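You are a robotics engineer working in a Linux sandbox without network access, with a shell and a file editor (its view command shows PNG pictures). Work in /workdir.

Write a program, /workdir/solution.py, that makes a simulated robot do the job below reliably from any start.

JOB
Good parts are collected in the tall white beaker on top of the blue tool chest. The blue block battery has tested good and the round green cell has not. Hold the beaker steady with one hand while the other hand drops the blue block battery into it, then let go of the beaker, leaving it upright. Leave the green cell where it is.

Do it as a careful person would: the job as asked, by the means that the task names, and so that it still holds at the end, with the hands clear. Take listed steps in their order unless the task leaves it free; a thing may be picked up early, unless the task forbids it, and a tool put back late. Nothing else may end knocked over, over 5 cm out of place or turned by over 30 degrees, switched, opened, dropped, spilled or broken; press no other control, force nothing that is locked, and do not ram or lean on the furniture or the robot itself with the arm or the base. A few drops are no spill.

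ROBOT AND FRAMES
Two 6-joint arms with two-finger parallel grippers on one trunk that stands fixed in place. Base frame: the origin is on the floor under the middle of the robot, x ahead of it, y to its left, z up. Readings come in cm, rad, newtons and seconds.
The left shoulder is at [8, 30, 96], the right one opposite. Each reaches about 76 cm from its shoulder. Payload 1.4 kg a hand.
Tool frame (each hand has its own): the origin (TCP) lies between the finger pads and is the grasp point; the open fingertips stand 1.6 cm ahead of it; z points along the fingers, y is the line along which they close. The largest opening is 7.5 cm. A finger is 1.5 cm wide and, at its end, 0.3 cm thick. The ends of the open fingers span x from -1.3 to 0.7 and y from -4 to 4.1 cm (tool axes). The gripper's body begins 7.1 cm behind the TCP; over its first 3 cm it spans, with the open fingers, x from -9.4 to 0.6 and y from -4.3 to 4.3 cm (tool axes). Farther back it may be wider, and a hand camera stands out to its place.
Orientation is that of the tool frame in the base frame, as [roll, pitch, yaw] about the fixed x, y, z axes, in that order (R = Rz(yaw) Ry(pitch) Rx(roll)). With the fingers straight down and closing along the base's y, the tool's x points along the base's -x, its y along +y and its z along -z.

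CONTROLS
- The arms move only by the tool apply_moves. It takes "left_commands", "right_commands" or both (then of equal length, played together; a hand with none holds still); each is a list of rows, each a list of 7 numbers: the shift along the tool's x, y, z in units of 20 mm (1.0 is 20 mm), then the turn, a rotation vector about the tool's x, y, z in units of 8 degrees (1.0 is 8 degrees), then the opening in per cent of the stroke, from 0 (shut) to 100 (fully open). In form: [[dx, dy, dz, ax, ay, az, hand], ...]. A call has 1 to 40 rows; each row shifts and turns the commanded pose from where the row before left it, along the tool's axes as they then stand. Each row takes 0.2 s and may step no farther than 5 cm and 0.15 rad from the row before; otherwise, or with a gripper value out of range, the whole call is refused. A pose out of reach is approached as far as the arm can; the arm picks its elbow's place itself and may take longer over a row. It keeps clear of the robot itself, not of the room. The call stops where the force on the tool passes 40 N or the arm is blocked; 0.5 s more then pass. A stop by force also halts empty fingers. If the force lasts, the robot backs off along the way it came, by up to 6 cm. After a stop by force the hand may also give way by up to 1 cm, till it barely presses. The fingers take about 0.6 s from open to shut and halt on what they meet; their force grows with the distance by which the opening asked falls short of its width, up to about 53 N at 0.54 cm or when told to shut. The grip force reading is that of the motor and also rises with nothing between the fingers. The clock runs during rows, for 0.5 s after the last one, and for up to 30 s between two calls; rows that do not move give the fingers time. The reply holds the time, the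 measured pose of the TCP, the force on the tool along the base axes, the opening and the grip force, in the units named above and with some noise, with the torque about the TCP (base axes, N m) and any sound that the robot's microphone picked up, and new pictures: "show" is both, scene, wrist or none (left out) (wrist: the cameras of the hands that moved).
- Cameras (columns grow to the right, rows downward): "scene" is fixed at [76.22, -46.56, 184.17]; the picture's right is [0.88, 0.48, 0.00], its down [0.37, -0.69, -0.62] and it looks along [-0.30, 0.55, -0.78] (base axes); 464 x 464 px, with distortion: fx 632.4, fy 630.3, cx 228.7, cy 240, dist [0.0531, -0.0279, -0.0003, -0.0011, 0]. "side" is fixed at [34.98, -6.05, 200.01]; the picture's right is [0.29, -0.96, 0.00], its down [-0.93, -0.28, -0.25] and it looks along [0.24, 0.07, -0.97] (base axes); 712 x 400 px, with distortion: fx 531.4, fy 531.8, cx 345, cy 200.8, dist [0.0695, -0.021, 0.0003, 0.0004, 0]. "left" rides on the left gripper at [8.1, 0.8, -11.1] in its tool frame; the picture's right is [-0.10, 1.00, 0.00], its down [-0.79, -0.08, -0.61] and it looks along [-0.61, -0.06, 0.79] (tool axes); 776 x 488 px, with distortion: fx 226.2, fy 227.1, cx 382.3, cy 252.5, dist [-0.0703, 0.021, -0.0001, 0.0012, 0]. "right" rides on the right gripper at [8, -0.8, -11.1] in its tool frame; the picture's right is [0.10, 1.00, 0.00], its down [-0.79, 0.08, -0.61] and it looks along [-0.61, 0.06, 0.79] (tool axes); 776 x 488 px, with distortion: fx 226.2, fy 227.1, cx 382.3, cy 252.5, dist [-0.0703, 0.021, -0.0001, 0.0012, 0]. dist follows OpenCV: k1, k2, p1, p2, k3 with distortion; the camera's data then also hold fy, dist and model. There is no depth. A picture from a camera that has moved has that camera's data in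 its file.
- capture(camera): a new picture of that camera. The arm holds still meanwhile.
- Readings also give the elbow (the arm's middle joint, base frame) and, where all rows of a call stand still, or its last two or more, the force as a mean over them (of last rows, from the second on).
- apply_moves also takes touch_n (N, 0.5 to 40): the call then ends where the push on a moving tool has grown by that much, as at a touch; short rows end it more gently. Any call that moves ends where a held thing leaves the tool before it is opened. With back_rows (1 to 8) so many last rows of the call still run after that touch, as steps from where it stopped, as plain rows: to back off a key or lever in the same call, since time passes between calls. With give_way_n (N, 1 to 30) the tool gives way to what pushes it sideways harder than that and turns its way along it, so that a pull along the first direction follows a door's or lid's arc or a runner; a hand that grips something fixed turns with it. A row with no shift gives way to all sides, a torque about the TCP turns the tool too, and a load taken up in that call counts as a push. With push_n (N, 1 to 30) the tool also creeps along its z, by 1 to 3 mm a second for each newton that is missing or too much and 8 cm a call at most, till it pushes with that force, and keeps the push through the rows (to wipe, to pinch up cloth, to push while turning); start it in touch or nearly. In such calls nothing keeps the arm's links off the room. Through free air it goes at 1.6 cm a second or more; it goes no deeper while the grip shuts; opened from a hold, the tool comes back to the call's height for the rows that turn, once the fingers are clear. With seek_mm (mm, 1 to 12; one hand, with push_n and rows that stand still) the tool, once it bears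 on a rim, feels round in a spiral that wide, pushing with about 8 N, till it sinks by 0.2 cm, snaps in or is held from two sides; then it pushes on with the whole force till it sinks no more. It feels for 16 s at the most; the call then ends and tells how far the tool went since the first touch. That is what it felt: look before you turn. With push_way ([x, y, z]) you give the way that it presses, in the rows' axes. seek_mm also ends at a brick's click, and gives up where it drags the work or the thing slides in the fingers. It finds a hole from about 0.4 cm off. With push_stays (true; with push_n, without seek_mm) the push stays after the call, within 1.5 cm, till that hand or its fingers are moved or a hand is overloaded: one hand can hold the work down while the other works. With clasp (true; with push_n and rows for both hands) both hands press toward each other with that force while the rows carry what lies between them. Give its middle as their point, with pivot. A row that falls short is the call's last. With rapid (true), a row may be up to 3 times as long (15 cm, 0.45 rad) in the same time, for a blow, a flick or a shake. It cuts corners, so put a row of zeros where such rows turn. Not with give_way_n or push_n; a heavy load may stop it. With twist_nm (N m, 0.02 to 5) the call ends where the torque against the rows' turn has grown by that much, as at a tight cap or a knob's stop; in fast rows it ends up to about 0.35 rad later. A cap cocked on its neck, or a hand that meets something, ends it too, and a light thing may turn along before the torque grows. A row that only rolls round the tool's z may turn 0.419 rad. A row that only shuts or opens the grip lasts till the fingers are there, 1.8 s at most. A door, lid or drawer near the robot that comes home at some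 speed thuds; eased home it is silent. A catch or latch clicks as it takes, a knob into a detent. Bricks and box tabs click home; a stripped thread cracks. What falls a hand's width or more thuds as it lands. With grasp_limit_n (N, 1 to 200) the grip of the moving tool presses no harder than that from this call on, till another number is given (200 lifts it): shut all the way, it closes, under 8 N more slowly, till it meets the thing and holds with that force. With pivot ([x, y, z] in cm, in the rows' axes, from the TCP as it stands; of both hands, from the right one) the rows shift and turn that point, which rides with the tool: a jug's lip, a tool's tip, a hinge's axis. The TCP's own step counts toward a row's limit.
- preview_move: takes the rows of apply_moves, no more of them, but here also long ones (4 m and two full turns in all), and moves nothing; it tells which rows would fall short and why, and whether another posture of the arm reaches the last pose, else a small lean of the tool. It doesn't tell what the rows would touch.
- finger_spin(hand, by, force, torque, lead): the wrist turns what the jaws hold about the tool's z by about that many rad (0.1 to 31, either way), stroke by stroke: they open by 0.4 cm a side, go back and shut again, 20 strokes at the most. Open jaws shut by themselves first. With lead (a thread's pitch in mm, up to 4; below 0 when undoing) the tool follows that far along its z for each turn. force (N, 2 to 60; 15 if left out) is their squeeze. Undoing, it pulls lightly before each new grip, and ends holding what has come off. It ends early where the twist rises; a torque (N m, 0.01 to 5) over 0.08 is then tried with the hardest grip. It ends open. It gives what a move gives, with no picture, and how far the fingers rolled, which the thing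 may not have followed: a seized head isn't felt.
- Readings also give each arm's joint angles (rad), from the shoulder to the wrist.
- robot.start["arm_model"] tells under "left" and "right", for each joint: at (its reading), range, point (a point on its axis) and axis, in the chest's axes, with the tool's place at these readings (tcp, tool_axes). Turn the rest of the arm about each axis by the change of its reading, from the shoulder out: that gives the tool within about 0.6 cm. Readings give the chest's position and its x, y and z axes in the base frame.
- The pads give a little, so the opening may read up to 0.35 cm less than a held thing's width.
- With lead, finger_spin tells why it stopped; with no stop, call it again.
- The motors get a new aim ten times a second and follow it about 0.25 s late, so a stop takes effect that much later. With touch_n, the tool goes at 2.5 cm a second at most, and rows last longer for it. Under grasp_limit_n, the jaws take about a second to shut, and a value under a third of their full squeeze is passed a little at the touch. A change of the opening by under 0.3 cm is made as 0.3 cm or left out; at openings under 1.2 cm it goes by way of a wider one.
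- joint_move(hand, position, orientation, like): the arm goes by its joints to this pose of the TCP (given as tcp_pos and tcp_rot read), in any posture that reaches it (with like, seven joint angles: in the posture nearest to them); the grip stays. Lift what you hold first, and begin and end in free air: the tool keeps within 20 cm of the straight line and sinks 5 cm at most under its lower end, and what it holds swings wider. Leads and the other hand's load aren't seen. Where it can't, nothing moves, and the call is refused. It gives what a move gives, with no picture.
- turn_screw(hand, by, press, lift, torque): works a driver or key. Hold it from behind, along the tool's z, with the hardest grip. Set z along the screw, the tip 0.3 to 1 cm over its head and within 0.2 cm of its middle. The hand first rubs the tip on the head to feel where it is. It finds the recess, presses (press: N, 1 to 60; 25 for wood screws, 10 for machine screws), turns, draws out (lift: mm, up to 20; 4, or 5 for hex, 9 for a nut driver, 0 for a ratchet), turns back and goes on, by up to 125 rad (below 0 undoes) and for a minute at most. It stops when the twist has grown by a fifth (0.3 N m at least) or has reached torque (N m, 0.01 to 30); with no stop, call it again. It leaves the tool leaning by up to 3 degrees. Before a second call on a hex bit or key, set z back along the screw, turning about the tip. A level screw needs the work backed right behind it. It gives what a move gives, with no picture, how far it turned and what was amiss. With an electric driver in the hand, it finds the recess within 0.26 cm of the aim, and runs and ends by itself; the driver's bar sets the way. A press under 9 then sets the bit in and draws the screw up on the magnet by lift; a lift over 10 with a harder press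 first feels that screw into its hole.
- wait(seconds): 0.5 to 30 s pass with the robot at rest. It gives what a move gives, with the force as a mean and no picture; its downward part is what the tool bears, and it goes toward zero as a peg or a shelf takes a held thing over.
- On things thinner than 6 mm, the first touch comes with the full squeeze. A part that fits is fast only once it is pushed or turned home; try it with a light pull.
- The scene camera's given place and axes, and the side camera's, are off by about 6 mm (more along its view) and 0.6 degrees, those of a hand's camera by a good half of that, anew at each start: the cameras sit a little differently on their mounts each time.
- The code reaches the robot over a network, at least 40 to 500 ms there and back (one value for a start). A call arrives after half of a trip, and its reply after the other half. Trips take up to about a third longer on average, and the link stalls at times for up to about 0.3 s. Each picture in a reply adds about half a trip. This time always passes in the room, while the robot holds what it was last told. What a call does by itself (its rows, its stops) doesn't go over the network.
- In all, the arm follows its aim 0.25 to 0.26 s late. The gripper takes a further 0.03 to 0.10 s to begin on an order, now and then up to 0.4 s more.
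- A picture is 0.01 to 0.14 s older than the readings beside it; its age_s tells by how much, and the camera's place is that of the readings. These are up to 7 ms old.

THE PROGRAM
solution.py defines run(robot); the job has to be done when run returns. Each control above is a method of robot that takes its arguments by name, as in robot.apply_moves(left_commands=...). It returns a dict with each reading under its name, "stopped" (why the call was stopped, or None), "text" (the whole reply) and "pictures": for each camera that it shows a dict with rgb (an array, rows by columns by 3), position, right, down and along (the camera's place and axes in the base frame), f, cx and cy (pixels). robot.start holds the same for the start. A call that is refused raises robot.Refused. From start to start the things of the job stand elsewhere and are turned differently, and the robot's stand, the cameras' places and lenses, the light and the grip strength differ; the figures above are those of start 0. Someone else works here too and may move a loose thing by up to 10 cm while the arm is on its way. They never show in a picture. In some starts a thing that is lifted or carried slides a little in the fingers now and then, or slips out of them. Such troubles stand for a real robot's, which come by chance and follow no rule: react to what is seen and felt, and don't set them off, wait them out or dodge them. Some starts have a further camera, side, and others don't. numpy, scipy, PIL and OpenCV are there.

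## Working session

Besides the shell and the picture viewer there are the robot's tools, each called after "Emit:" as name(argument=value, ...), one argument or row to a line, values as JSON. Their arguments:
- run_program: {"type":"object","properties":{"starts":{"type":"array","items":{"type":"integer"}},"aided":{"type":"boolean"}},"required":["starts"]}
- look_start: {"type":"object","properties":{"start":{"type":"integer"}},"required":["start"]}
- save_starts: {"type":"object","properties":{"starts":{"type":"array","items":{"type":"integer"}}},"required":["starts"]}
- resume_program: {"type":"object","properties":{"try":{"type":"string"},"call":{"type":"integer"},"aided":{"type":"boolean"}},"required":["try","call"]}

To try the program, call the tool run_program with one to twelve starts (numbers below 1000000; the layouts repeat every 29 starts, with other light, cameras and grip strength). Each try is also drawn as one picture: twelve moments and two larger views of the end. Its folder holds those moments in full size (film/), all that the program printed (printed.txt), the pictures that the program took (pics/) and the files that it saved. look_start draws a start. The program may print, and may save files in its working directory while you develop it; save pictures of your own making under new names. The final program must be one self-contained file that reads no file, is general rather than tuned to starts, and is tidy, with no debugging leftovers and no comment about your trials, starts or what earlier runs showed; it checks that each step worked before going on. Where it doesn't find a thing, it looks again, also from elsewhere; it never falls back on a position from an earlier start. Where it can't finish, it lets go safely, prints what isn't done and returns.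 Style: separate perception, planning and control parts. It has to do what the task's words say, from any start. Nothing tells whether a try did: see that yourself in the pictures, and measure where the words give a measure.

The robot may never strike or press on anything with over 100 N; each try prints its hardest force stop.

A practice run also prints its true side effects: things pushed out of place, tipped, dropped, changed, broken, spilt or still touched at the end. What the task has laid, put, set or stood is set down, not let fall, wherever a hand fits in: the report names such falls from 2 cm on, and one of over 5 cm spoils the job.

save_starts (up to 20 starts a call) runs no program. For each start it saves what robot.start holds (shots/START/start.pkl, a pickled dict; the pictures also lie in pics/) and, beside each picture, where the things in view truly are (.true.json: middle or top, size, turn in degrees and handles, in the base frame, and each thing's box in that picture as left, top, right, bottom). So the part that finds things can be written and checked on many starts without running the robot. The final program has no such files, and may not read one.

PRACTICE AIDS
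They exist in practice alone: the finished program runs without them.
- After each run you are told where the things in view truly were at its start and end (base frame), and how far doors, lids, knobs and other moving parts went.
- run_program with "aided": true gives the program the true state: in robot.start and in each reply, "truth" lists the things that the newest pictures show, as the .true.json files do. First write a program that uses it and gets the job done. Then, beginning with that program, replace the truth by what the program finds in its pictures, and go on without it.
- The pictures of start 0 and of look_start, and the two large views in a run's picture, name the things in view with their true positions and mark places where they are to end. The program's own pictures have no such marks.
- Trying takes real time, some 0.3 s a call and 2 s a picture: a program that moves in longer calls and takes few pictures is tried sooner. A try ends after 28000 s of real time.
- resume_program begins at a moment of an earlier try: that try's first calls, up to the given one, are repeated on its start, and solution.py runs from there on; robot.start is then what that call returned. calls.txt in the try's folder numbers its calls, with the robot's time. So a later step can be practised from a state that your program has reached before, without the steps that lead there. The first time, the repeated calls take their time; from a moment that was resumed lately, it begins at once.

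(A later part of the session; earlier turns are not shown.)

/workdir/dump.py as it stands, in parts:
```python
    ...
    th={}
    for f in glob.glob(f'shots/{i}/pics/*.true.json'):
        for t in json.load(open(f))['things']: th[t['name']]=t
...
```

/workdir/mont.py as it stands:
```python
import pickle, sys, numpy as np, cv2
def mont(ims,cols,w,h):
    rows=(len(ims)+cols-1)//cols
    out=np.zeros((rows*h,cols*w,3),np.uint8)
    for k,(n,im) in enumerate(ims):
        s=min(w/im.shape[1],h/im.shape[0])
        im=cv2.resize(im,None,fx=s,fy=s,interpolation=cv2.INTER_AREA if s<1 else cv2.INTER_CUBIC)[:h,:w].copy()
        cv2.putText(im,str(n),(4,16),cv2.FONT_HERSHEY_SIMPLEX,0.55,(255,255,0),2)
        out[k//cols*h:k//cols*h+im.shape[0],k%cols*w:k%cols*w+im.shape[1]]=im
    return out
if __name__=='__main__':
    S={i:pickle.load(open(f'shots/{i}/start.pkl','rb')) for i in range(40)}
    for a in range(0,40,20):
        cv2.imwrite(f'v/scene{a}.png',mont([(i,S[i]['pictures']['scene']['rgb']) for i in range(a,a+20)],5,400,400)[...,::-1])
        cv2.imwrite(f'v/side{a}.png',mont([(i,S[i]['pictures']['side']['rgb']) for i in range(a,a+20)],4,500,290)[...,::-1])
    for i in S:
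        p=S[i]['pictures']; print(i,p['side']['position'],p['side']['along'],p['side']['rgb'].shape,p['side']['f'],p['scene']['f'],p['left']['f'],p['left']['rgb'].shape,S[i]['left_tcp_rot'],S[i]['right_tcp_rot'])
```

View /workdir/v/scene0.png

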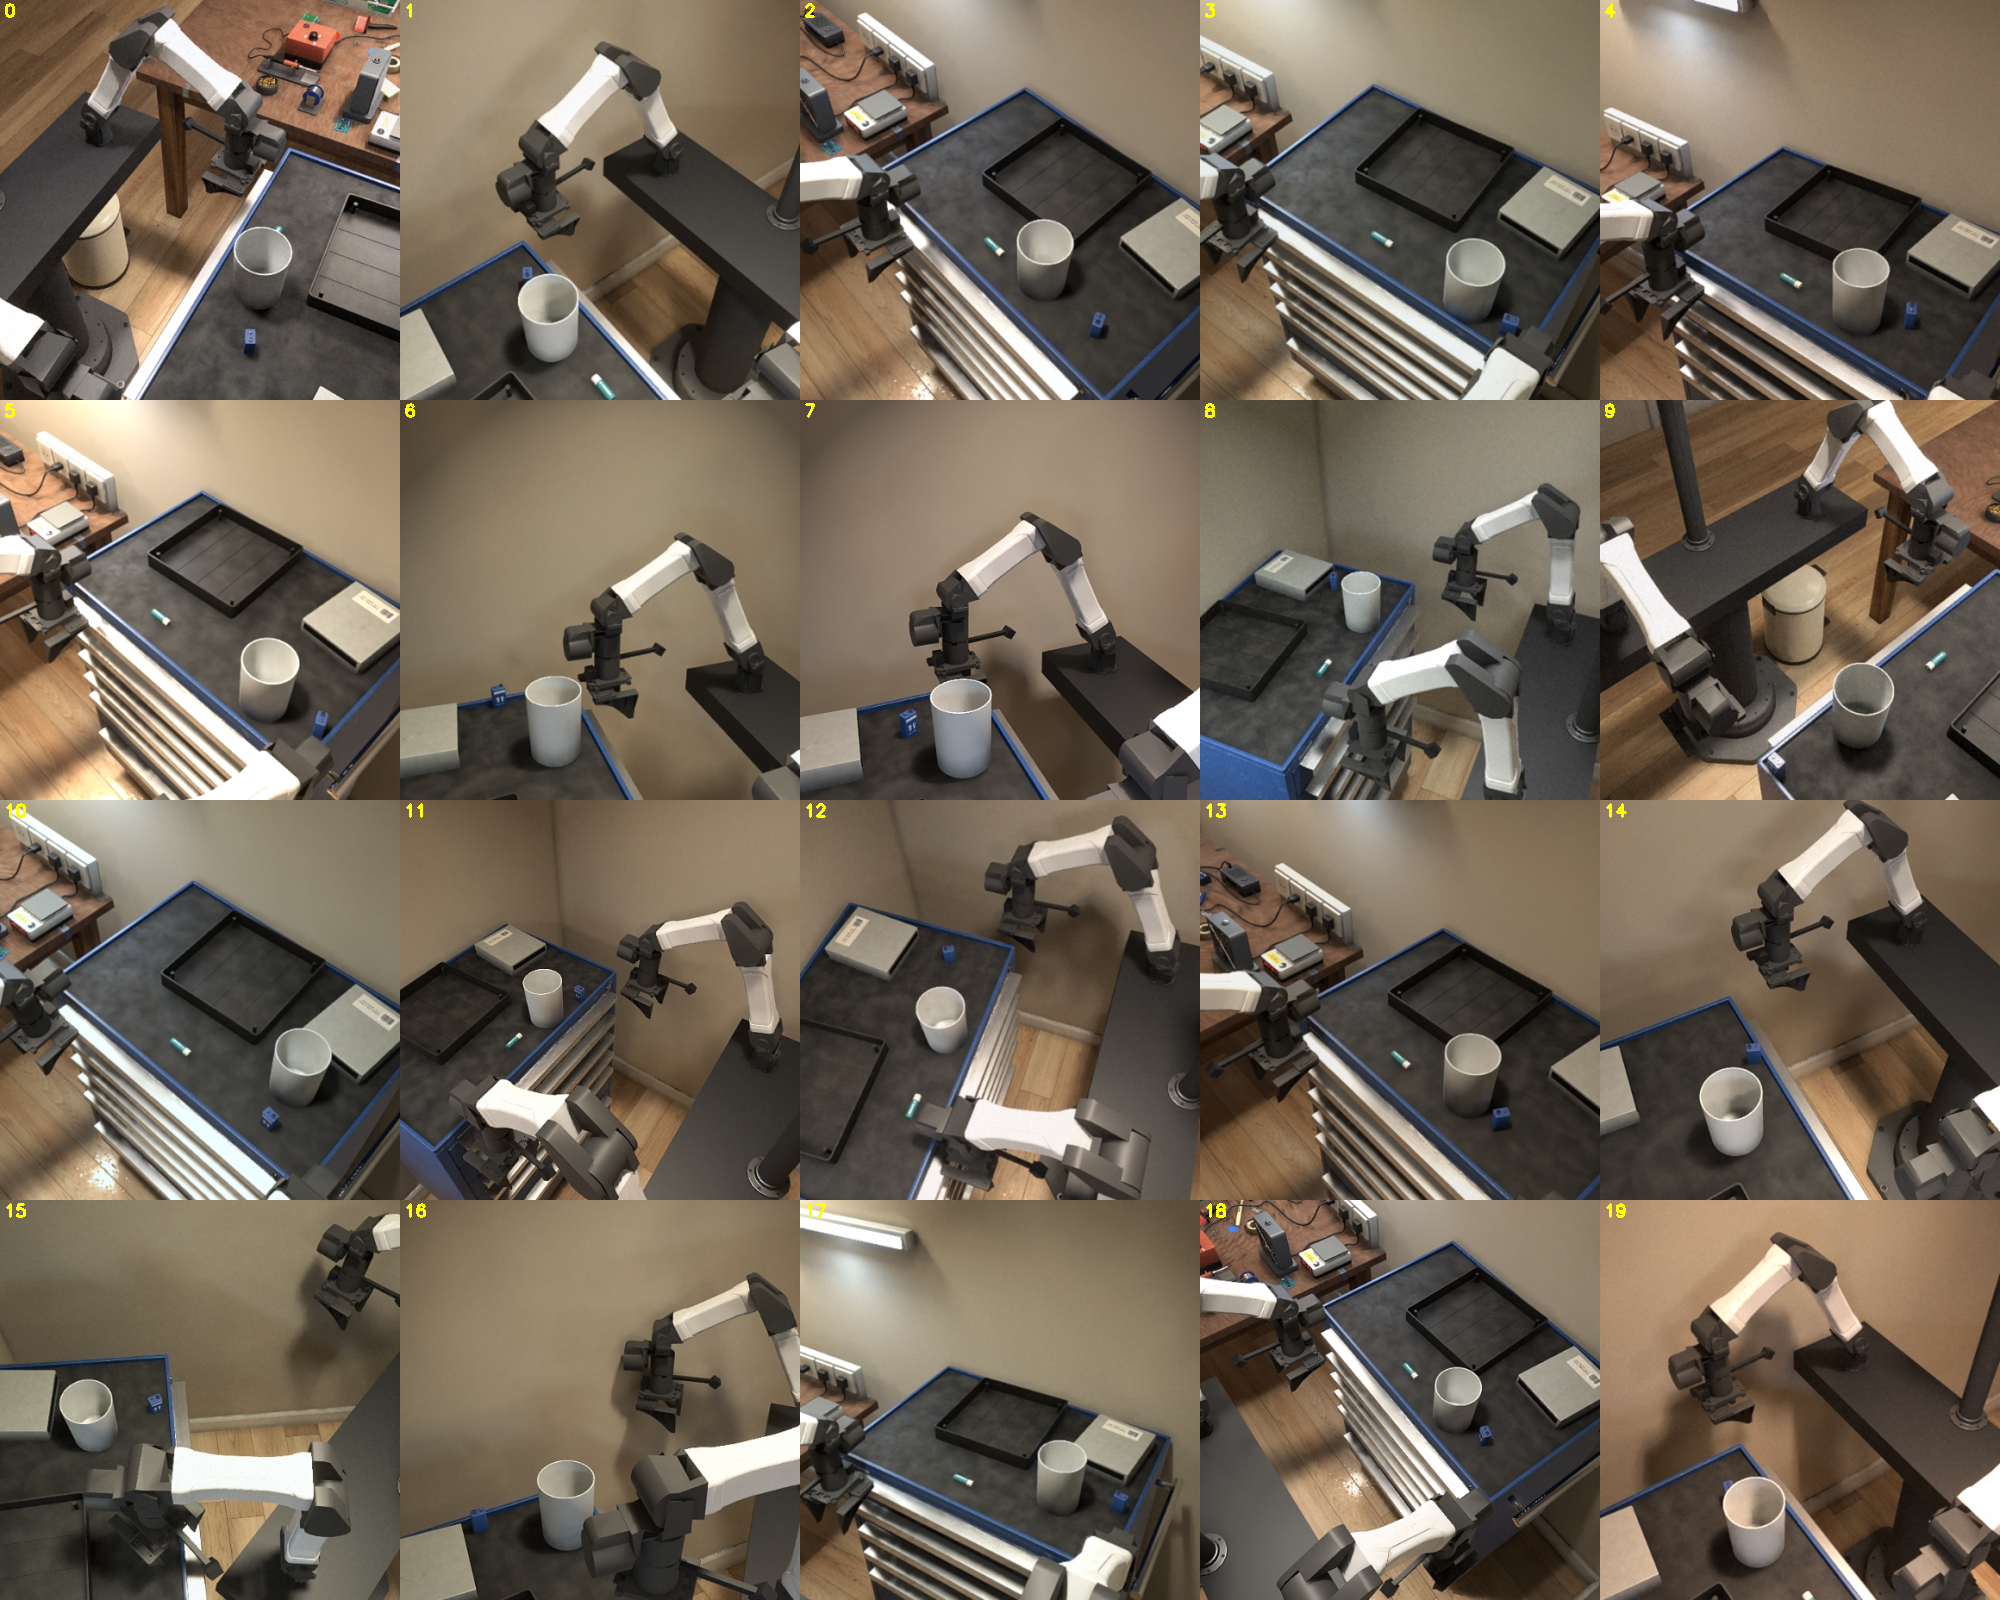

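View /workdir/v/side0.png

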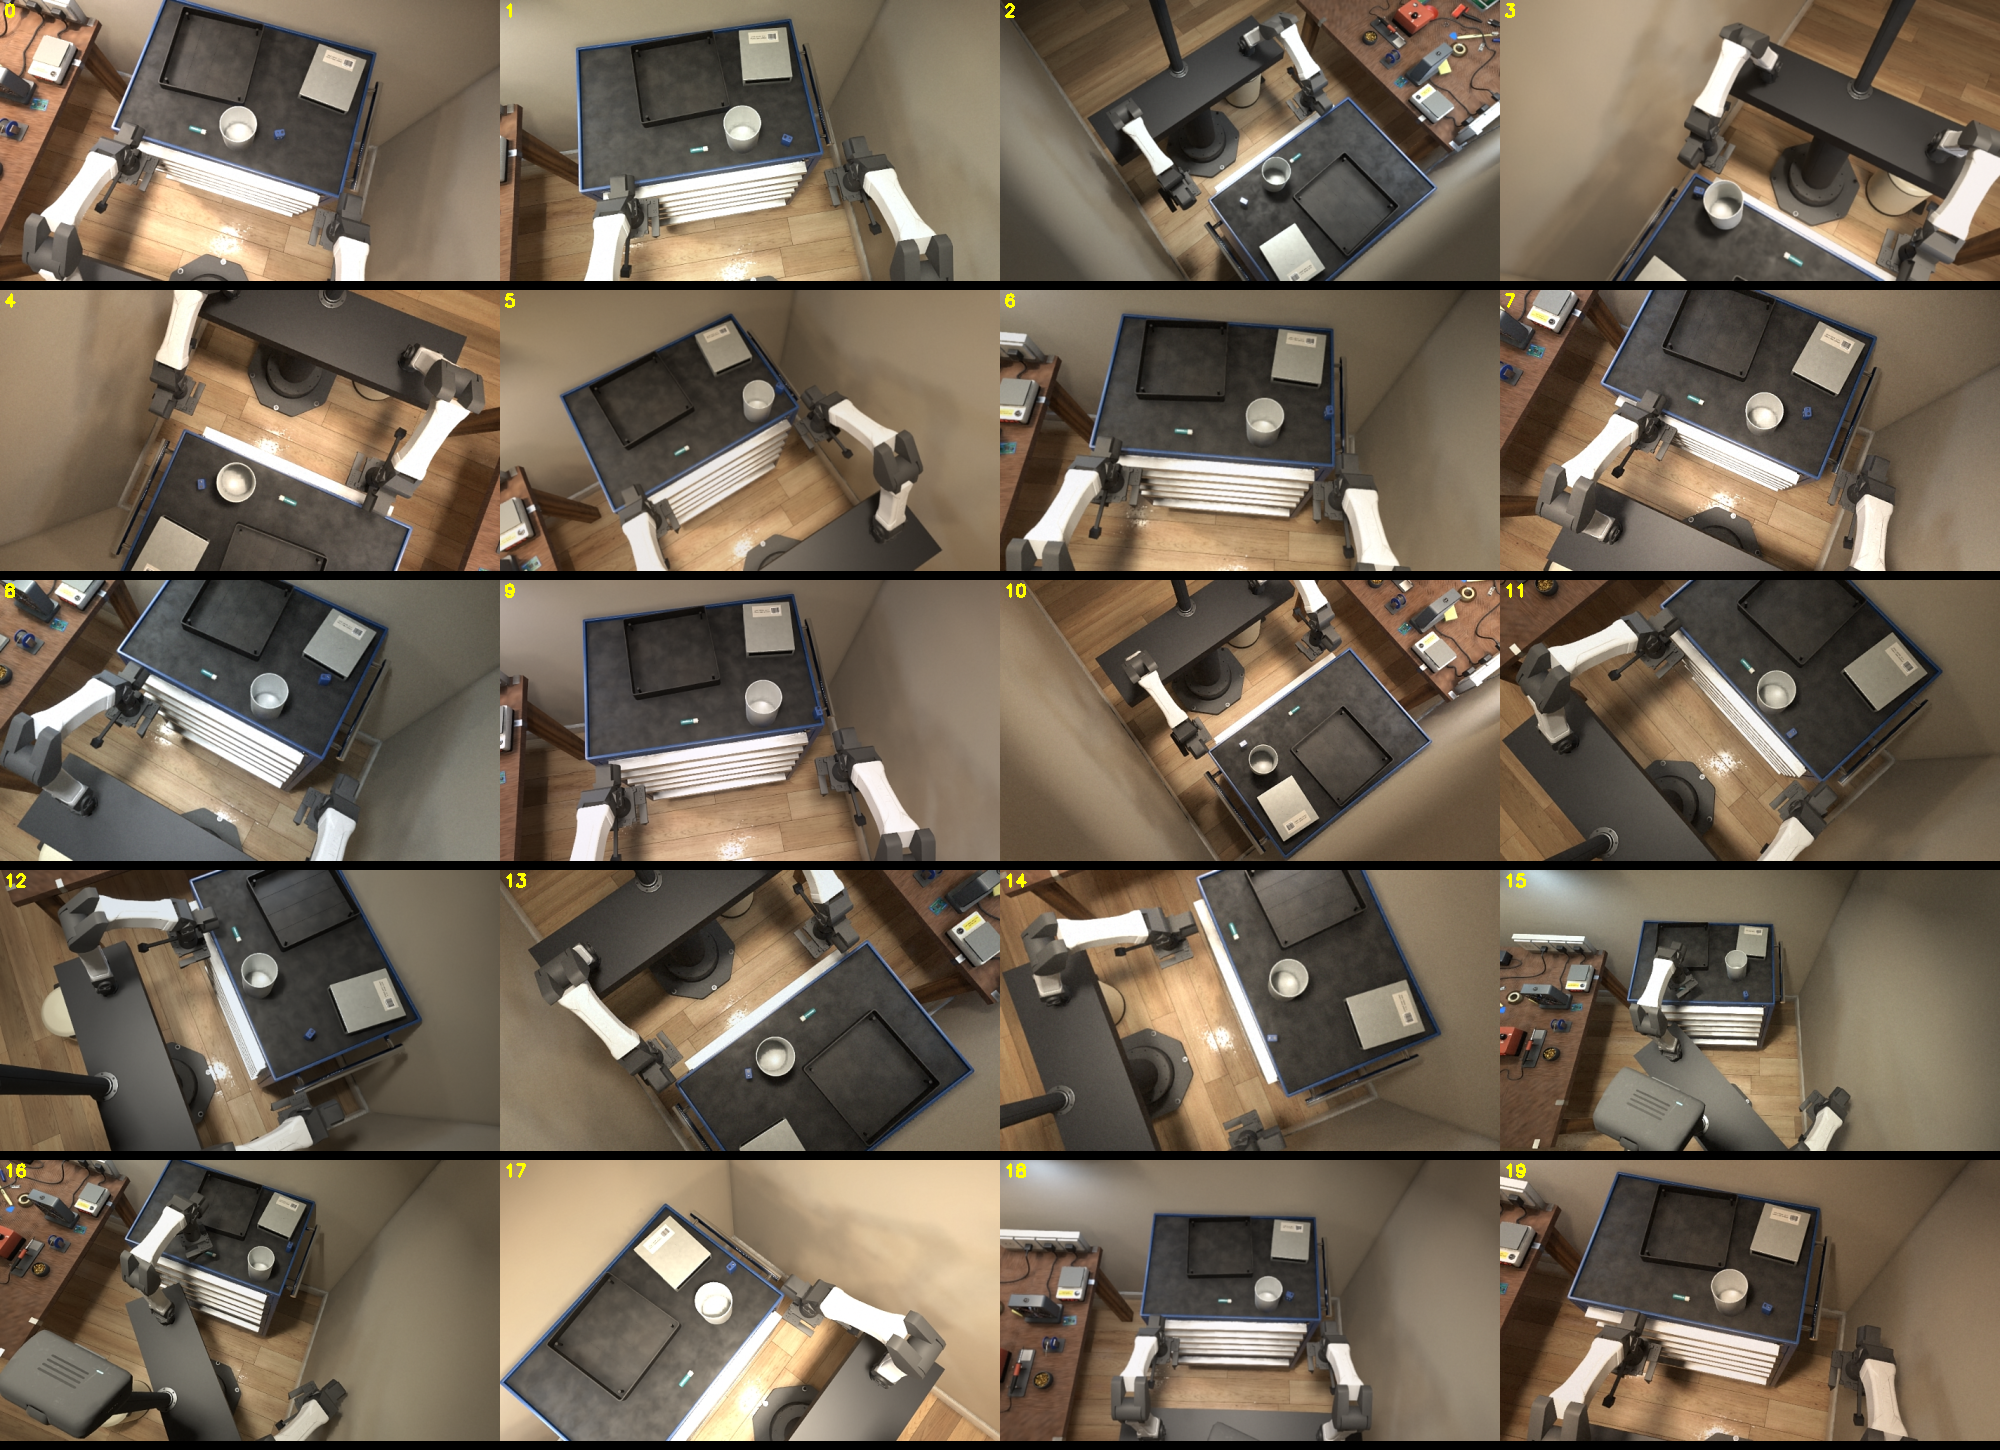

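```bash
cd /workdir; python3 -c "
from mont import *
S={i:pickle.load(open(f'shots/{i}/start.pkl','rb')) for i in range(40)}
def crop(i,c,x0,y0,x1,y1): return (i,S[i]['pictures'][c]['rgb'][y0:y1,x0:x1])
ims=[crop(1,'scene',90,130,250,290),crop(6,'scene',170,220,330,380),crop(19,'scene',60,110,220,270),crop(16,'scene',220,120,380,280),crop(2,'scene',0,180,160,340),crop(14,'scene',130,80,290,240)]
ims=[(n,(255*(im/255.)**0.6).astype(np.uint8)) for n,im in ims]
cv2.imwrite('v/a.png',mont(ims,3,480,480)[...,::-1])
"
```

```text
(no output)
```

View /workdir/v/a.png

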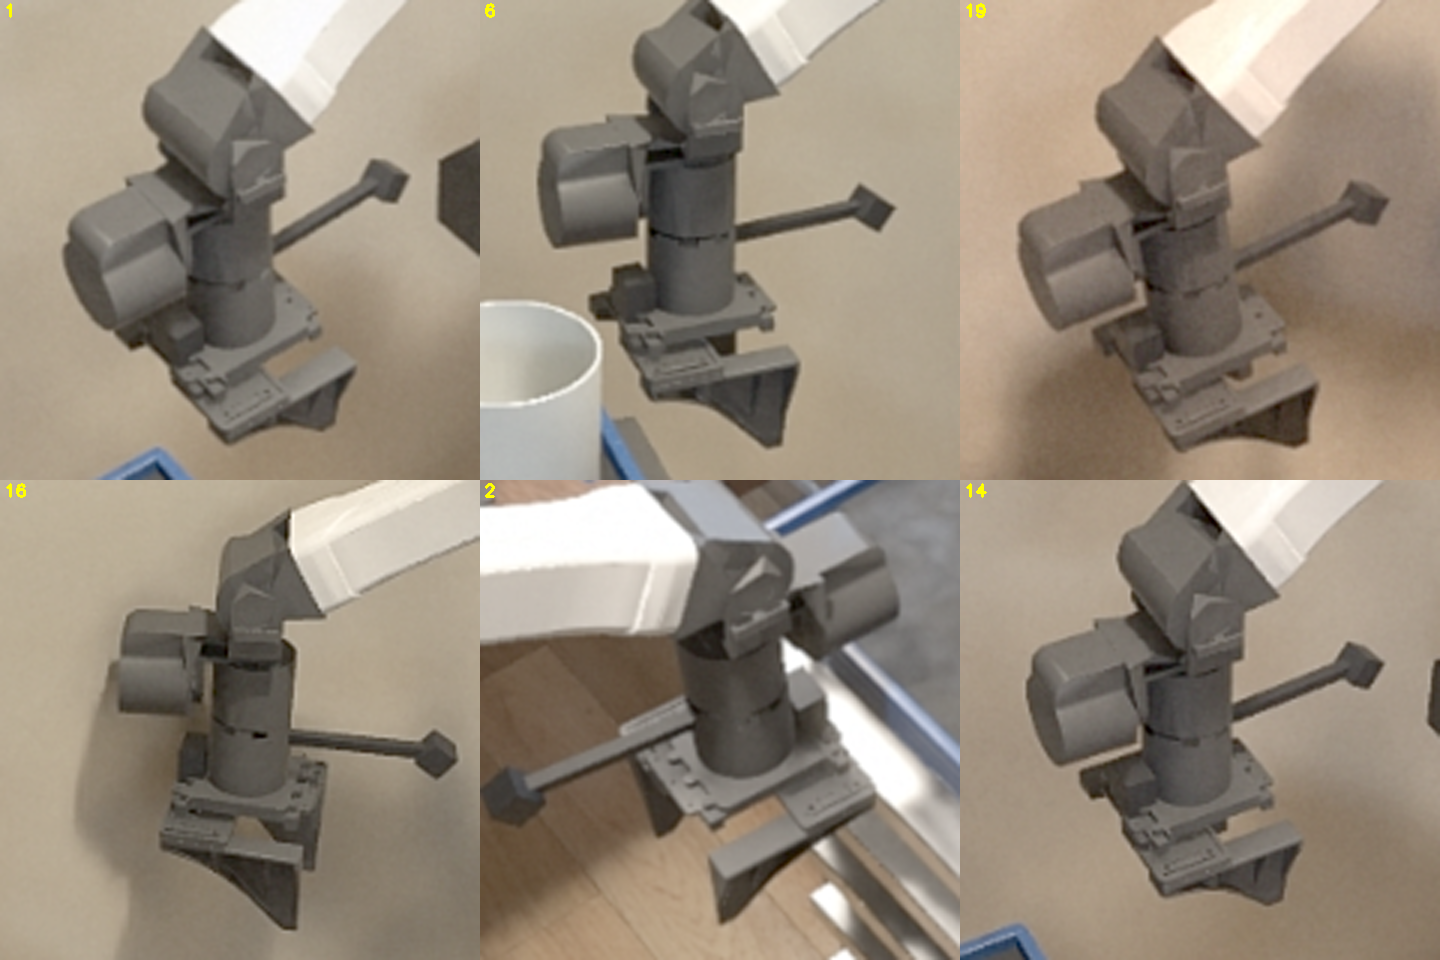

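```bash
cd /workdir; cat > util.py <<'E'
import pickle, json, glob, numpy as np, cv2
from mont import mont
def load(i): return pickle.load(open(f'shots/{i}/start.pkl','rb'))
def truth(i):
    th={}
    for f in glob.glob(f'shots/{i}/pics/*.true.json'):
        for t in json.load(open(f))['things']: th[t['name']]=t
    return th
def loadpic(png):
    d=json.load(open(png[:-4]+'.json')); d['rgb']=cv2.imread(png)[...,::-1].copy(); return d
def K(c): return np.array([[c['f'],0,c['cx']],[0,c['fy'],c['cy']],[0,0,1.]])
def RC(c): return np.array([c['right'],c['down'],c['along']],float)
def proj(c,P):
    X=(np.atleast_2d(P)-np.array(c['position']))@RC(c).T
    return cv2.projectPoints(X.astype(float),np.zeros(3),np.zeros(3),K(c),np.array(c['dist'],float))[0][:,0]
def ray(c,uv):
    n=cv2.undistortPoints(np.array(uv,float).reshape(-1,1,2),K(c),np.array(c['dist'],float))[:,0]
    return np.c_[n,np.ones(len(n))]@RC(c)
def onz(c,uv,z):
    r=ray(c,uv); p=np.array(c['position']); return p+r*((z-p[2])/r[:,2])[:,None]
def ortho(c,z,x0,x1,y0,y1,s):
    xs=np.arange(x1,x0,-1/s); ys=np.arange(y1,y0,-1/s)
    X,Y=np.meshgrid(xs,ys,indexing='ij')
    uv=proj(c,np.c_[X.ravel(),Y.ravel(),np.full(X.size,z)]).reshape(*X.shape,2).astype(np.float32)
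    im=cv2.remap(c['rgb'],uv[...,0],uv[...,1],cv2.INTER_LINEAR)
    for x in range(int(np.ceil(x0/20))*20,int(x1),20):
        r=int((x1-x)*s); im[r,::3]=(255,255,0); cv2.putText(im,str(x),(2,r-2),0,0.4,(255,0,255),1)
    for y in range(int(np.ceil(y0/20))*20,int(y1),20):
        r=int((y1-y)*s); im[::3,r]=(255,255,0); cv2.putText(im,str(y),(r+2,im.shape[0]-4),0,0.4,(255,0,255),1)
    return im
E
python3 -c "
from util import *
ims=[]
for i in (18,19,16):
    c=load(i)['pictures']['side']
    ims+=[(i,ortho(c,96.5,-20,120,-70,100,3.5)),(i,ortho(c,0,-20,120,-70,100,3.5))]
cv2.imwrite('v/a.png',mont(ims[0::2]+ims[1::2],3,595,490)[...,::-1])
"
```

```text
Traceback (most recent call last):
  File "<string>", line 6, in <module>
    ims+=[(i,ortho(c,96.5,-20,120,-70,100,3.5)),(i,ortho(c,0,-20,120,-70,100,3.5))]
             ~~~~~^^^^^^^^^^^^^^^^^^^^^^^^^^^^
  File "/workdir/util.py", line 27, in ortho
    r=int((x1-x)*s); im[r,::3]=(255,255,0); cv2.putText(im,str(x),(2,r-2),0,0.4,(255,0,255),1)
                     ~~^^^^^^^
IndexError: index 490 is out of bounds for axis 0 with size 490
```

View /workdir/v/a.png

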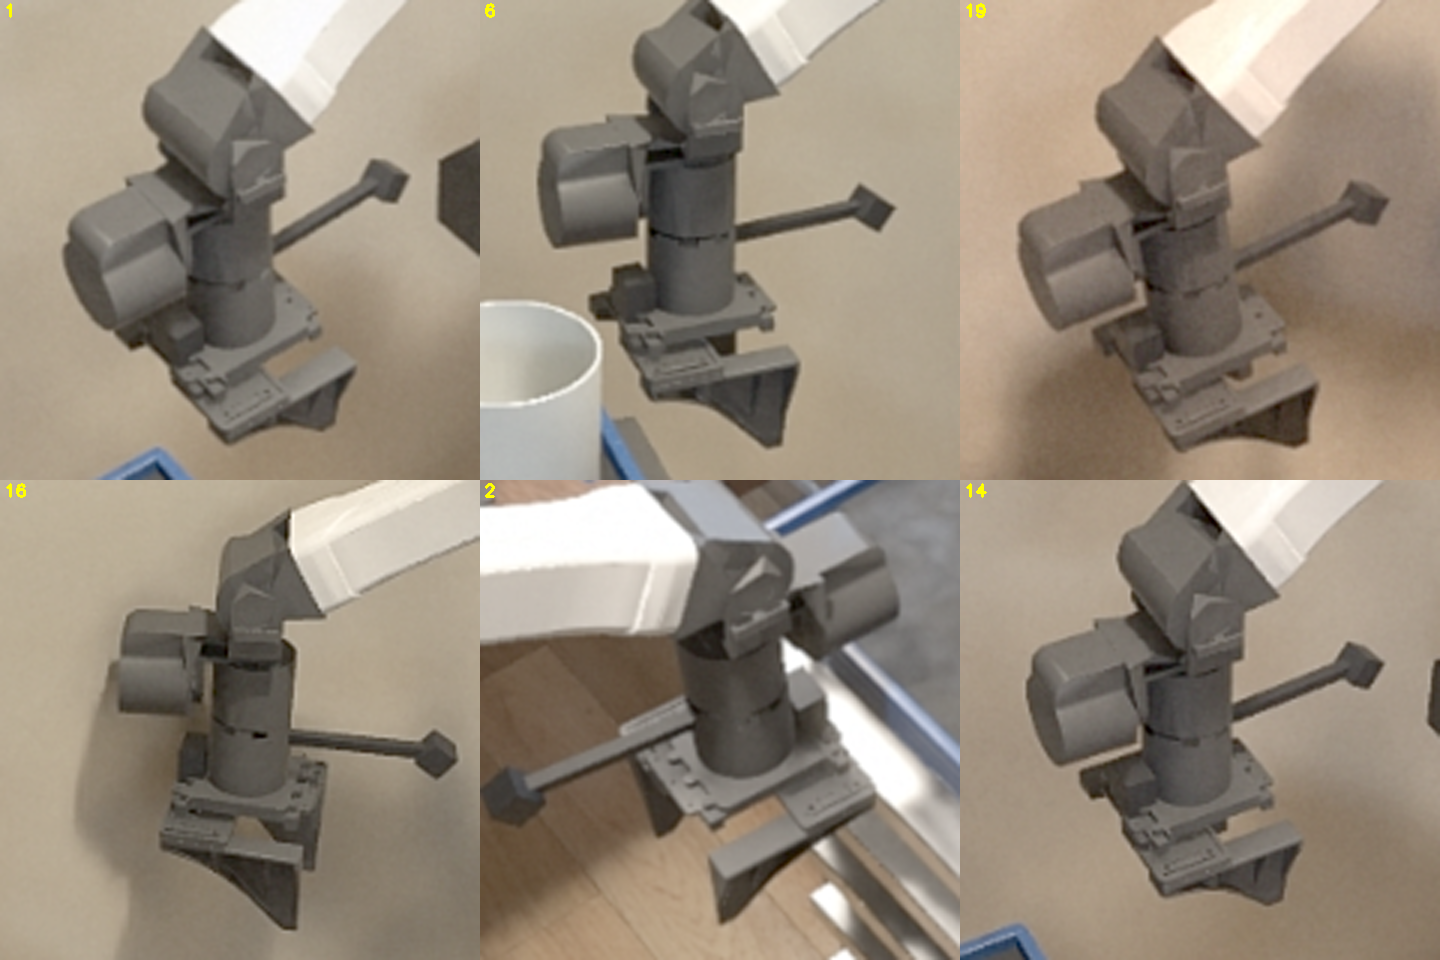

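```bash
cd /workdir; sed -i 's/r=int((x1-x)\*s);/r=min(int((x1-x)*s),im.shape[0]-1);/; s/r=int((y1-y)\*s);/r=min(int((y1-y)*s),im.shape[1]-1);/' util.py; python3 -c "
from util import *
ims=[]
for i in (18,19,16):
    c=load(i)['pictures']['side']
    ims+=[(i,ortho(c,96.5,-20,120,-70,100,3.)),(i,ortho(c,0,-20,120,-70,100,3.))]
cv2.imwrite('v/b.png',mont(ims[0::2]+ims[1::2],3,510,420)[...,::-1])
"
```

```text
(no output)
```

View /workdir/v/b.png

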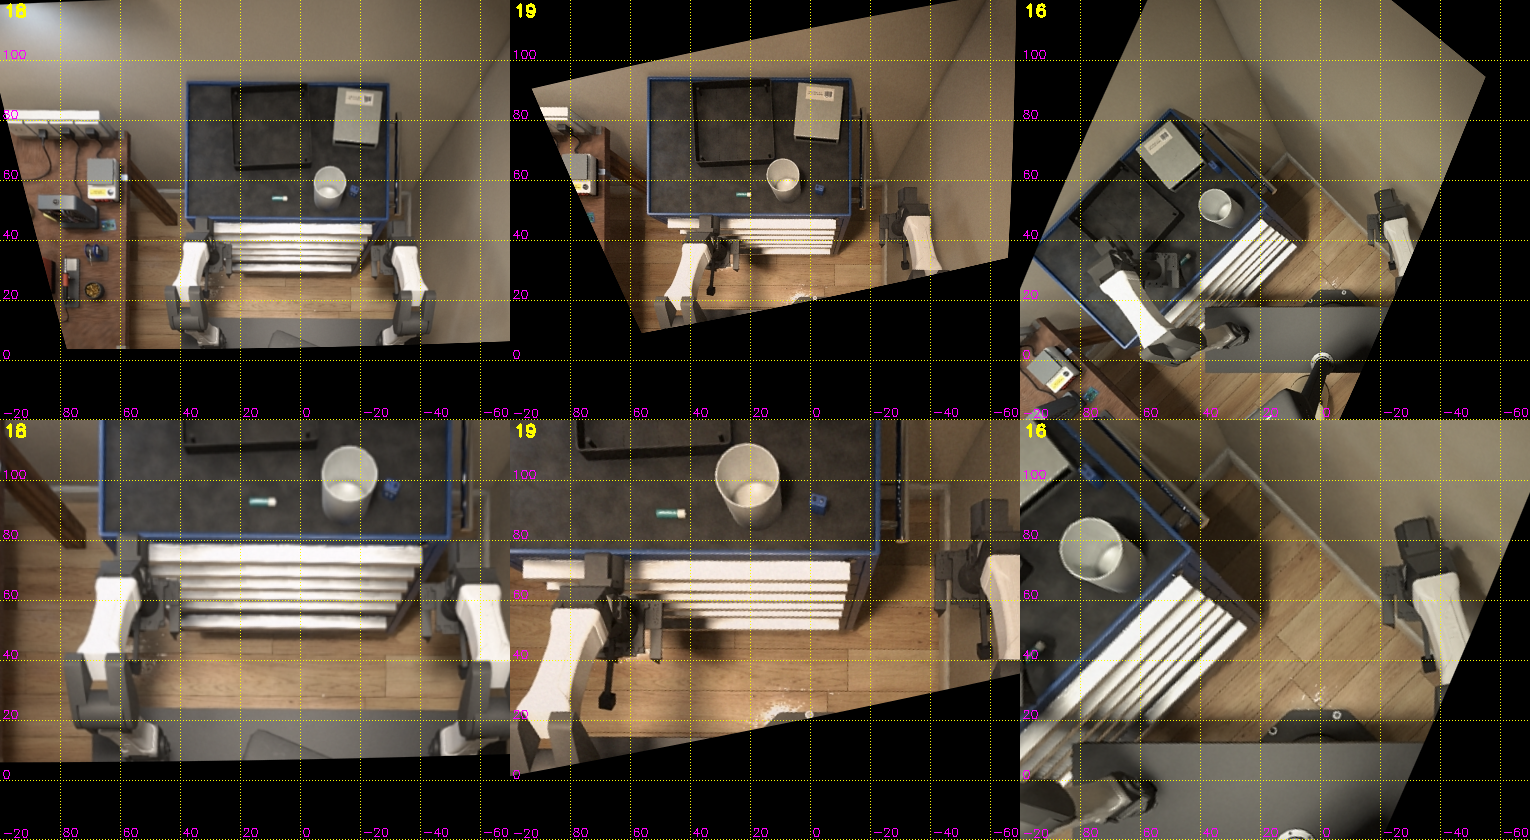

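```bash
cd /workdir; cat > kin_check.py <<'E'
from util import *
rows=[]
for i in range(40):
    s=load(i)
    for h in ('left','right'):
        m=s['arm_model'][h]; P=np.array(m['point']); A=np.array(m['axis']); q=np.array(m['at']); T=np.array(m['tcp']); X=np.array(m['tool_axes'])
        n=A[1]; e=np.cross(n,[0,0,1]); z=np.array([0,0,1.])
        up=P[3]-P[1]; fo=P[4]-P[3]; u=np.cross(A[5],n); u*=np.sign(u@X[2])
        d5=(P[5]-P[4])@u; W=P[4]+d5*u
        rows.append([np.hypot(up@e,up@z),np.arctan2(up@e,up@z)-q[1],np.hypot(fo@e,fo@z),np.arctan2(fo@e,fo@z)-q[1]-q[3],(np.arctan2(u@e,u@z)%(2*np.pi))-q[1]-q[3]-q[4],d5,*(X@(T-W)),*(X@(P[6]-W)),(P[1]-P[0])@e,(P[4]-P[0])@n,P[1][2],P[0][0],abs(P[0][1])])
rows=np.array(rows); np.set_printoptions(precision=4,suppress=True,linewidth=200)
print(rows[0::2].mean(0)); print(rows[1::2].mean(0)); print(rows.std(0))
E
python3 kin_check.py
```

```text
[26.3997 -0.     25.226  -0.2402 -0.      7.4008  4.4003  0.0025 16.6291  0.0004  0.0023  3.5293  2.0003 -0.003   0.      6.     30.    ]
[26.3998 -0.     25.2246 -0.2402 -0.      7.3996  4.3999 -0.0015 16.63    0.0006 -0.0014  3.53    2.0001  0.0018  0.      6.     30.    ]
[0.0029 0.0001 0.0042 0.0002 0.0001 0.0045 0.0039 0.0043 0.0037 0.0042 0.0043 0.0045 0.0008 0.0037 0.     0.     0.    ]
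```

```bash
cd /workdir; mkdir -p dev; cat > dev/base.py <<'E'
import numpy as np, cv2, pickle
from scipy.spatial.transform import Rotation as Rot
UP=np.array([0.,0.,1.])
class Arm:
    L1,L2,BEND,D5,OFF=26.4,25.226,0.2402,7.4,2.0
    TOOL=np.array([4.4,0,16.63])
    LO=np.array([-2.58,-1.536,0.035,-1.536,0.035,-2.059]); HI=np.array([3.019,2.059,3.054,1.536,3.107,2.059])
    def __init__(s,side):
        s.side=side; s.sign=1. if side=='left' else -1.; s.base=np.array([6.,30*s.sign,96.])
    def fk(s,q):
        q=np.asarray(q,float); a=-s.sign*q[...,0]; z0=np.zeros_like(a)
        e=np.stack([np.cos(a),np.sin(a),z0],-1); n=np.stack([-np.sin(a),np.cos(a),z0],-1)
        d=lambda t: np.sin(t)[...,None]*e+np.cos(t)[...,None]*UP
        S=s.base+s.OFF*e; E=S+s.L1*d(q[...,1]); J=E+s.L2*d(q[...,1]+q[...,2]-s.BEND)
        u=d(q[...,1]+q[...,2]+q[...,3]); v=np.cross(n,u); W=J+s.D5*u
        b=s.sign*(q[...,4]-np.pi/2); c=-s.sign*q[...,5]
        z=np.cos(b)[...,None]*u+np.sin(b)[...,None]*n
        x=np.cos(c)[...,None]*v+np.sin(c)[...,None]*np.cross(z,v)
        R=np.stack([x,np.cross(z,x),z],-1)
        return W+R@s.TOOL,R,(S,E,J,W,v)
    def ik(s,p,R):
        W=p-R@s.TOOL-s.base; a=np.arctan2(W[...,1],W[...,0]); z0=np.zeros_like(a)
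        e=np.stack([np.cos(a),np.sin(a),z0],-1); n=np.stack([-np.sin(a),np.cos(a),z0],-1)
        z=R[...,2]; x=R[...,0]
        b=np.arcsin(np.clip((z*n).sum(-1),-1,1)); phi=np.arctan2((z*e).sum(-1),z[...,2])%(2*np.pi)
        u=np.sin(phi)[...,None]*e+np.cos(phi)[...,None]*UP; v=np.cross(n,u)
        c=np.arctan2((x*np.cross(z,v)).sum(-1),(x*v).sum(-1))
        r=(W*e).sum(-1)-s.OFF-s.D5*np.sin(phi); h=W[...,2]-s.D5*np.cos(phi); D=np.hypot(r,h)
        k=np.arccos(np.clip((D*D-s.L1**2-s.L2**2)/(2*s.L1*s.L2),-1,1))
        q2=np.arctan2(r,h)-np.arctan2(s.L2*np.sin(k),s.L1+s.L2*np.cos(k)); q3=k+s.BEND
        q=np.stack([-s.sign*a,q2,q3,phi-q2-q3,np.pi/2+s.sign*b,-s.sign*c],-1)
        return q,s.L1+s.L2-D,np.minimum(q-s.LO,s.HI-q).min(-1)
def frame(az,tilt,roll=0):
    az,tilt,roll=np.radians([az,tilt,roll])
    e=np.array([np.cos(az),np.sin(az),0]); z=np.sin(tilt)*e-np.cos(tilt)*UP; y=np.cross(UP,e); 
    return np.stack([np.cross(y,z),y,z],-1)@Rot.from_rotvec([0,0,roll]).as_matrix()
class Ctl:
    def __init__(s,robot):
        s.r=robot; s.last=robot.start; s.arm={h:Arm(h) for h in('left','right')}
        s.cmd={h:s.pose(h) for h in s.arm}; s.grip={h:100 for h in s.arm}; s.log=[]
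    def pose(s,h): return np.array(s.last[h+'_tcp_pos']),Rot.from_euler('xyz',s.last[h+'_tcp_rot']).as_matrix()
    def rows(s,h,poses,grip):
        p,R=s.cmd[h]; out=[]
        for p2,R2 in poses:
            out.append([*map(float,R.T@(p2-p)/2),*map(float,Rot.from_matrix(R.T@R2).as_rotvec()/np.radians(8)),grip]); p,R=p2,R2
        return out
    def jpath(s,h,p,R,step=3.,ang=.11):
        A=s.arm[h]; q0=A.ik(*s.cmd[h])[0]; q1,m,l=A.ik(p,R); assert m>0 and l>0,(h,p,m,l,q1)
        for n in range(1,80):
            P,RR,_=A.fk(q0+np.linspace(0,1,n+1)[:,None]*(q1-q0))
            if np.linalg.norm(np.diff(P,axis=0),axis=1).max()<step and max(Rot.from_matrix(RR[i].T@RR[i+1]).magnitude() for i in range(n))<ang: break
        return list(zip(P[1:],RR[1:]))
    def lpath(s,h,p,R,step=1.,ang=.08):
        p0,R0=s.cmd[h]; w=Rot.from_matrix(R0.T@R).as_rotvec(); n=int(max(1,np.ceil(np.linalg.norm(p-p0)/step),np.ceil(np.linalg.norm(w)/ang)))
        return [(p0+(p-p0)*t,R0@Rot.from_rotvec(w*t).as_matrix()) for t in np.arange(1,n+1)/n]
    def play(s,paths,grip=None,**kw):
        s.grip.update(grip or {}); n=max(map(len,paths.values()))
        args={h+'_commands':s.rows(h,P+[P[-1]]*(n-len(P)),s.grip[h]) for h,P in paths.items()}
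        s.last=s.r.apply_moves(**args,**kw)
        for h,P in paths.items(): s.cmd[h]=P[-1]
        s.report(paths); return s.last
    def report(s,hs):
        s.log.append({k:v for k,v in s.last.items() if k!='pictures'})
        for h in hs:
            p,R=s.pose(h); pc,Rc=s.cmd[h]
            print(s.last['time'],h,'pos',p,'err',np.round(p-pc,2),'rot',np.round(np.degrees(Rot.from_matrix(R@Rc.T).as_rotvec()),1),'F',s.last[h+'_force'],'w',s.last[h+'_gripper_width'],s.last[h+'_grip_force'],s.last['stopped'])
    def go(s,h,p,R,**kw): return s.play({h:s.jpath(h,np.array(p,float),R)},**kw)
    def line(s,h,p,R=None,step=1.,**kw): return s.play({h:s.lpath(h,np.array(p,float),s.cmd[h][1] if R is None else R,step)},**kw)
    def hold(s,h,n=3,**kw): return s.play({h:[s.cmd[h]]*n},**kw)
E
cat > dev/e1.py <<'E'
def run(robot):
    c=Ctl(robot)
    for h in c.arm:
        p,R=c.cmd[h]; c.line(h,p+[-5,0,7],step=2)
    print(c.last['text'])
    c.go('left',[40,25,120],frame(-10,60)); c.go('right',[40,-25,120],frame(10,60))
    for k in range(3): c.hold('right')
    # right hand shown to the left camera
    c.go('right',[42,-8,122],frame(0,60))
    c.go('left',[38,12,126],frame(-80,70),show='both'); print(c.last['text'])
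    c.hold('right',5,grip={'right':0},show='wrist'); robot.capture(camera='left')
    c.go('right',[42,-8,122],frame(0,60,90)); robot.capture(camera='left')
    c.hold('right',5,grip={'right':100},show='wrist'); robot.capture(camera='left')
    c.go('right',[42,-8,122],frame(0,60,-90)); r=robot.capture(camera='left'); print(r.keys(), r['text'])
    c.go('right',[42,-8,122],frame(0,60,0))
    c.go('left',[40,25,120],frame(-10,60))
    c.go('right',[52,-12,114],frame(20,60),show='both')
    c.go('right',[57,-10,106],frame(20,60),show='wrist')
    c.go('left',[54,11,116],frame(-25,65),show='both')
    print(robot.preview_move(left_commands=c.rows('left',c.lpath('left',np.array([57,-10,110.]),frame(-25,65),2),100))['text'])
    pickle.dump(c.log,open('log.pkl','wb'))
E
cat dev/base.py dev/e1.py > solution.py; python3 -c "
from util import *; from solution import *
for i in (0,15,16):
    s=load(i)
    for h in ('left','right'):
        A=Arm(h); q=np.delete(s[h+'_joint angles'],2); p,R,_=A.fk(q); print(p.round(2),s[h+'_tcp_pos'],Rot.from_matrix(R).as_euler('xyz').round(3),s[h+'_tcp_rot'],(A.ik(p,R)[0]-q).round(4))
class F:
    start=load(0)
    def apply_moves(s,**k): print([len(v) for v in k.values() if isinstance(v,list)]); return s.start
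    def capture(s,**k): return s.start
    preview_move=apply_moves
Ctl.report=lambda s,h:0
import builtins; F.start['text']=''
run(F())
"
```

```text
[39.88 29.97 88.62] [39.86, 29.96, 88.6] [3.134 0.009 3.132] [3.135, 0.009, 3.131] [-0.  0. -0.  0.  0. -0.]
[ 39.75 -30.3   88.5 ] [39.72, -30.29, 88.47] [-3.134e+00  3.000e-03  3.140e+00] [-3.134, 0.002, 3.142] [ 0.  0. -0.  0.  0.  0.]
[ 23.82  46.21 103.44] [23.81, 46.16, 103.44] [ 3.139  0.007 -3.137] [3.14, 0.007, -3.136] [-0.  0. -0.  0.  0. -0.]
[ 30.57 -29.94  88.43] [30.57, -29.97, 88.42] [-3.138 -0.    -3.134] [-3.138, 0.0, -3.133] [-0. -0.  0. -0.  0. -0.]
[ 23.91  46.22 103.45] [23.89, 46.22, 103.43] [3.138 0.011 3.135] [3.14, 0.01, 3.134] [ 0.  0. -0.  0.  0.  0.]
[ 39.   -22.41  88.61] [38.95, -22.38, 88.58] [-3.135  0.013  3.14 ] [-3.136, 0.012, 3.141] [-0. -0.  0.  0.  0. -0.]
[5]
[5]

[11]
[11]
[3]
[3]
[3]
[7]Traceback (most recent call last):
  File "<string>", line 14, in <module>
    run(F())
    ~~~^^^^^
  File "/workdir/solution.py", line 79, in run
    c.go('left',[38,12,126],frame(-80,70),show='both'); print(c.last['text'])
    ~~~~^^^^^^^^^^^^^^^^^^^^^^^^^^^^^^^^^^^^^^^^^^^^^^
  File "/workdir/solution.py", line 67, in go
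    def go(s,h,p,R,**kw): return s.play({h:s.jpath(h,np.array(p,float),R)},**kw)
                                           ~~~~~~~^^^^^^^^^^^^^^^^^^^^^^^
  File "/workdir/solution.py", line 48, in jpath
    A=s.arm[h]; q0=A.ik(*s.cmd[h])[0]; q1,m,l=A.ik(p,R); assert m>0 and l>0,(h,p,m,l,q1)
                                                                ^^^^^^^^^^^
AssertionError: ('left', array([ 38.,  12., 126.]), np.float64(0.6366791456767871), np.float64(-0.034423317709351364), array([ 0.13762418,  0.31558718,  0.55470798,  1.57042332,  0.46397576,
       -0.81444331]))
```

```bash
cd /workdir; sed -i "s/c.go('left',\[38,12,126\],frame(-80,70)/c.go('left',[40,12,126],frame(-80,85)/" dev/e1.py; cat dev/base.py dev/e1.py > solution.py; cat > dry.py <<'E'
from util import *; from solution import *
import sys
class F:
    start=load(int(sys.argv[1]))
    def apply_moves(s,**k): print([len(v) for v in k.values() if isinstance(v,list)],end=''); return s.start
    def capture(s,**k): return s.start
    preview_move=apply_moves
Ctl.report=lambda s,h:0
F.start['text']=''
run(F())
E
python3 dry.py 0
```

```text
[5][5]
[11][11][3][3][3][7][12]
[5][15][5][29]dict_keys(['stopped', 'text', 'time', 'left_tcp_pos', 'left_tcp_rot', 'left_force', 'left_ft_torque', 'left_gripper_width', 'left_grip_force', 'left_joint angles', 'left_elbow', 'right_tcp_pos', 'right_tcp_rot', 'right_force', 'right_ft_torque', 'right_gripper_width', 'right_grip_force', 'right_joint angles', 'right_elbow', 'chest position', 'chest axes', 'pictures', 'arm_model']) 
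[15][12][5][4][8][12]
```

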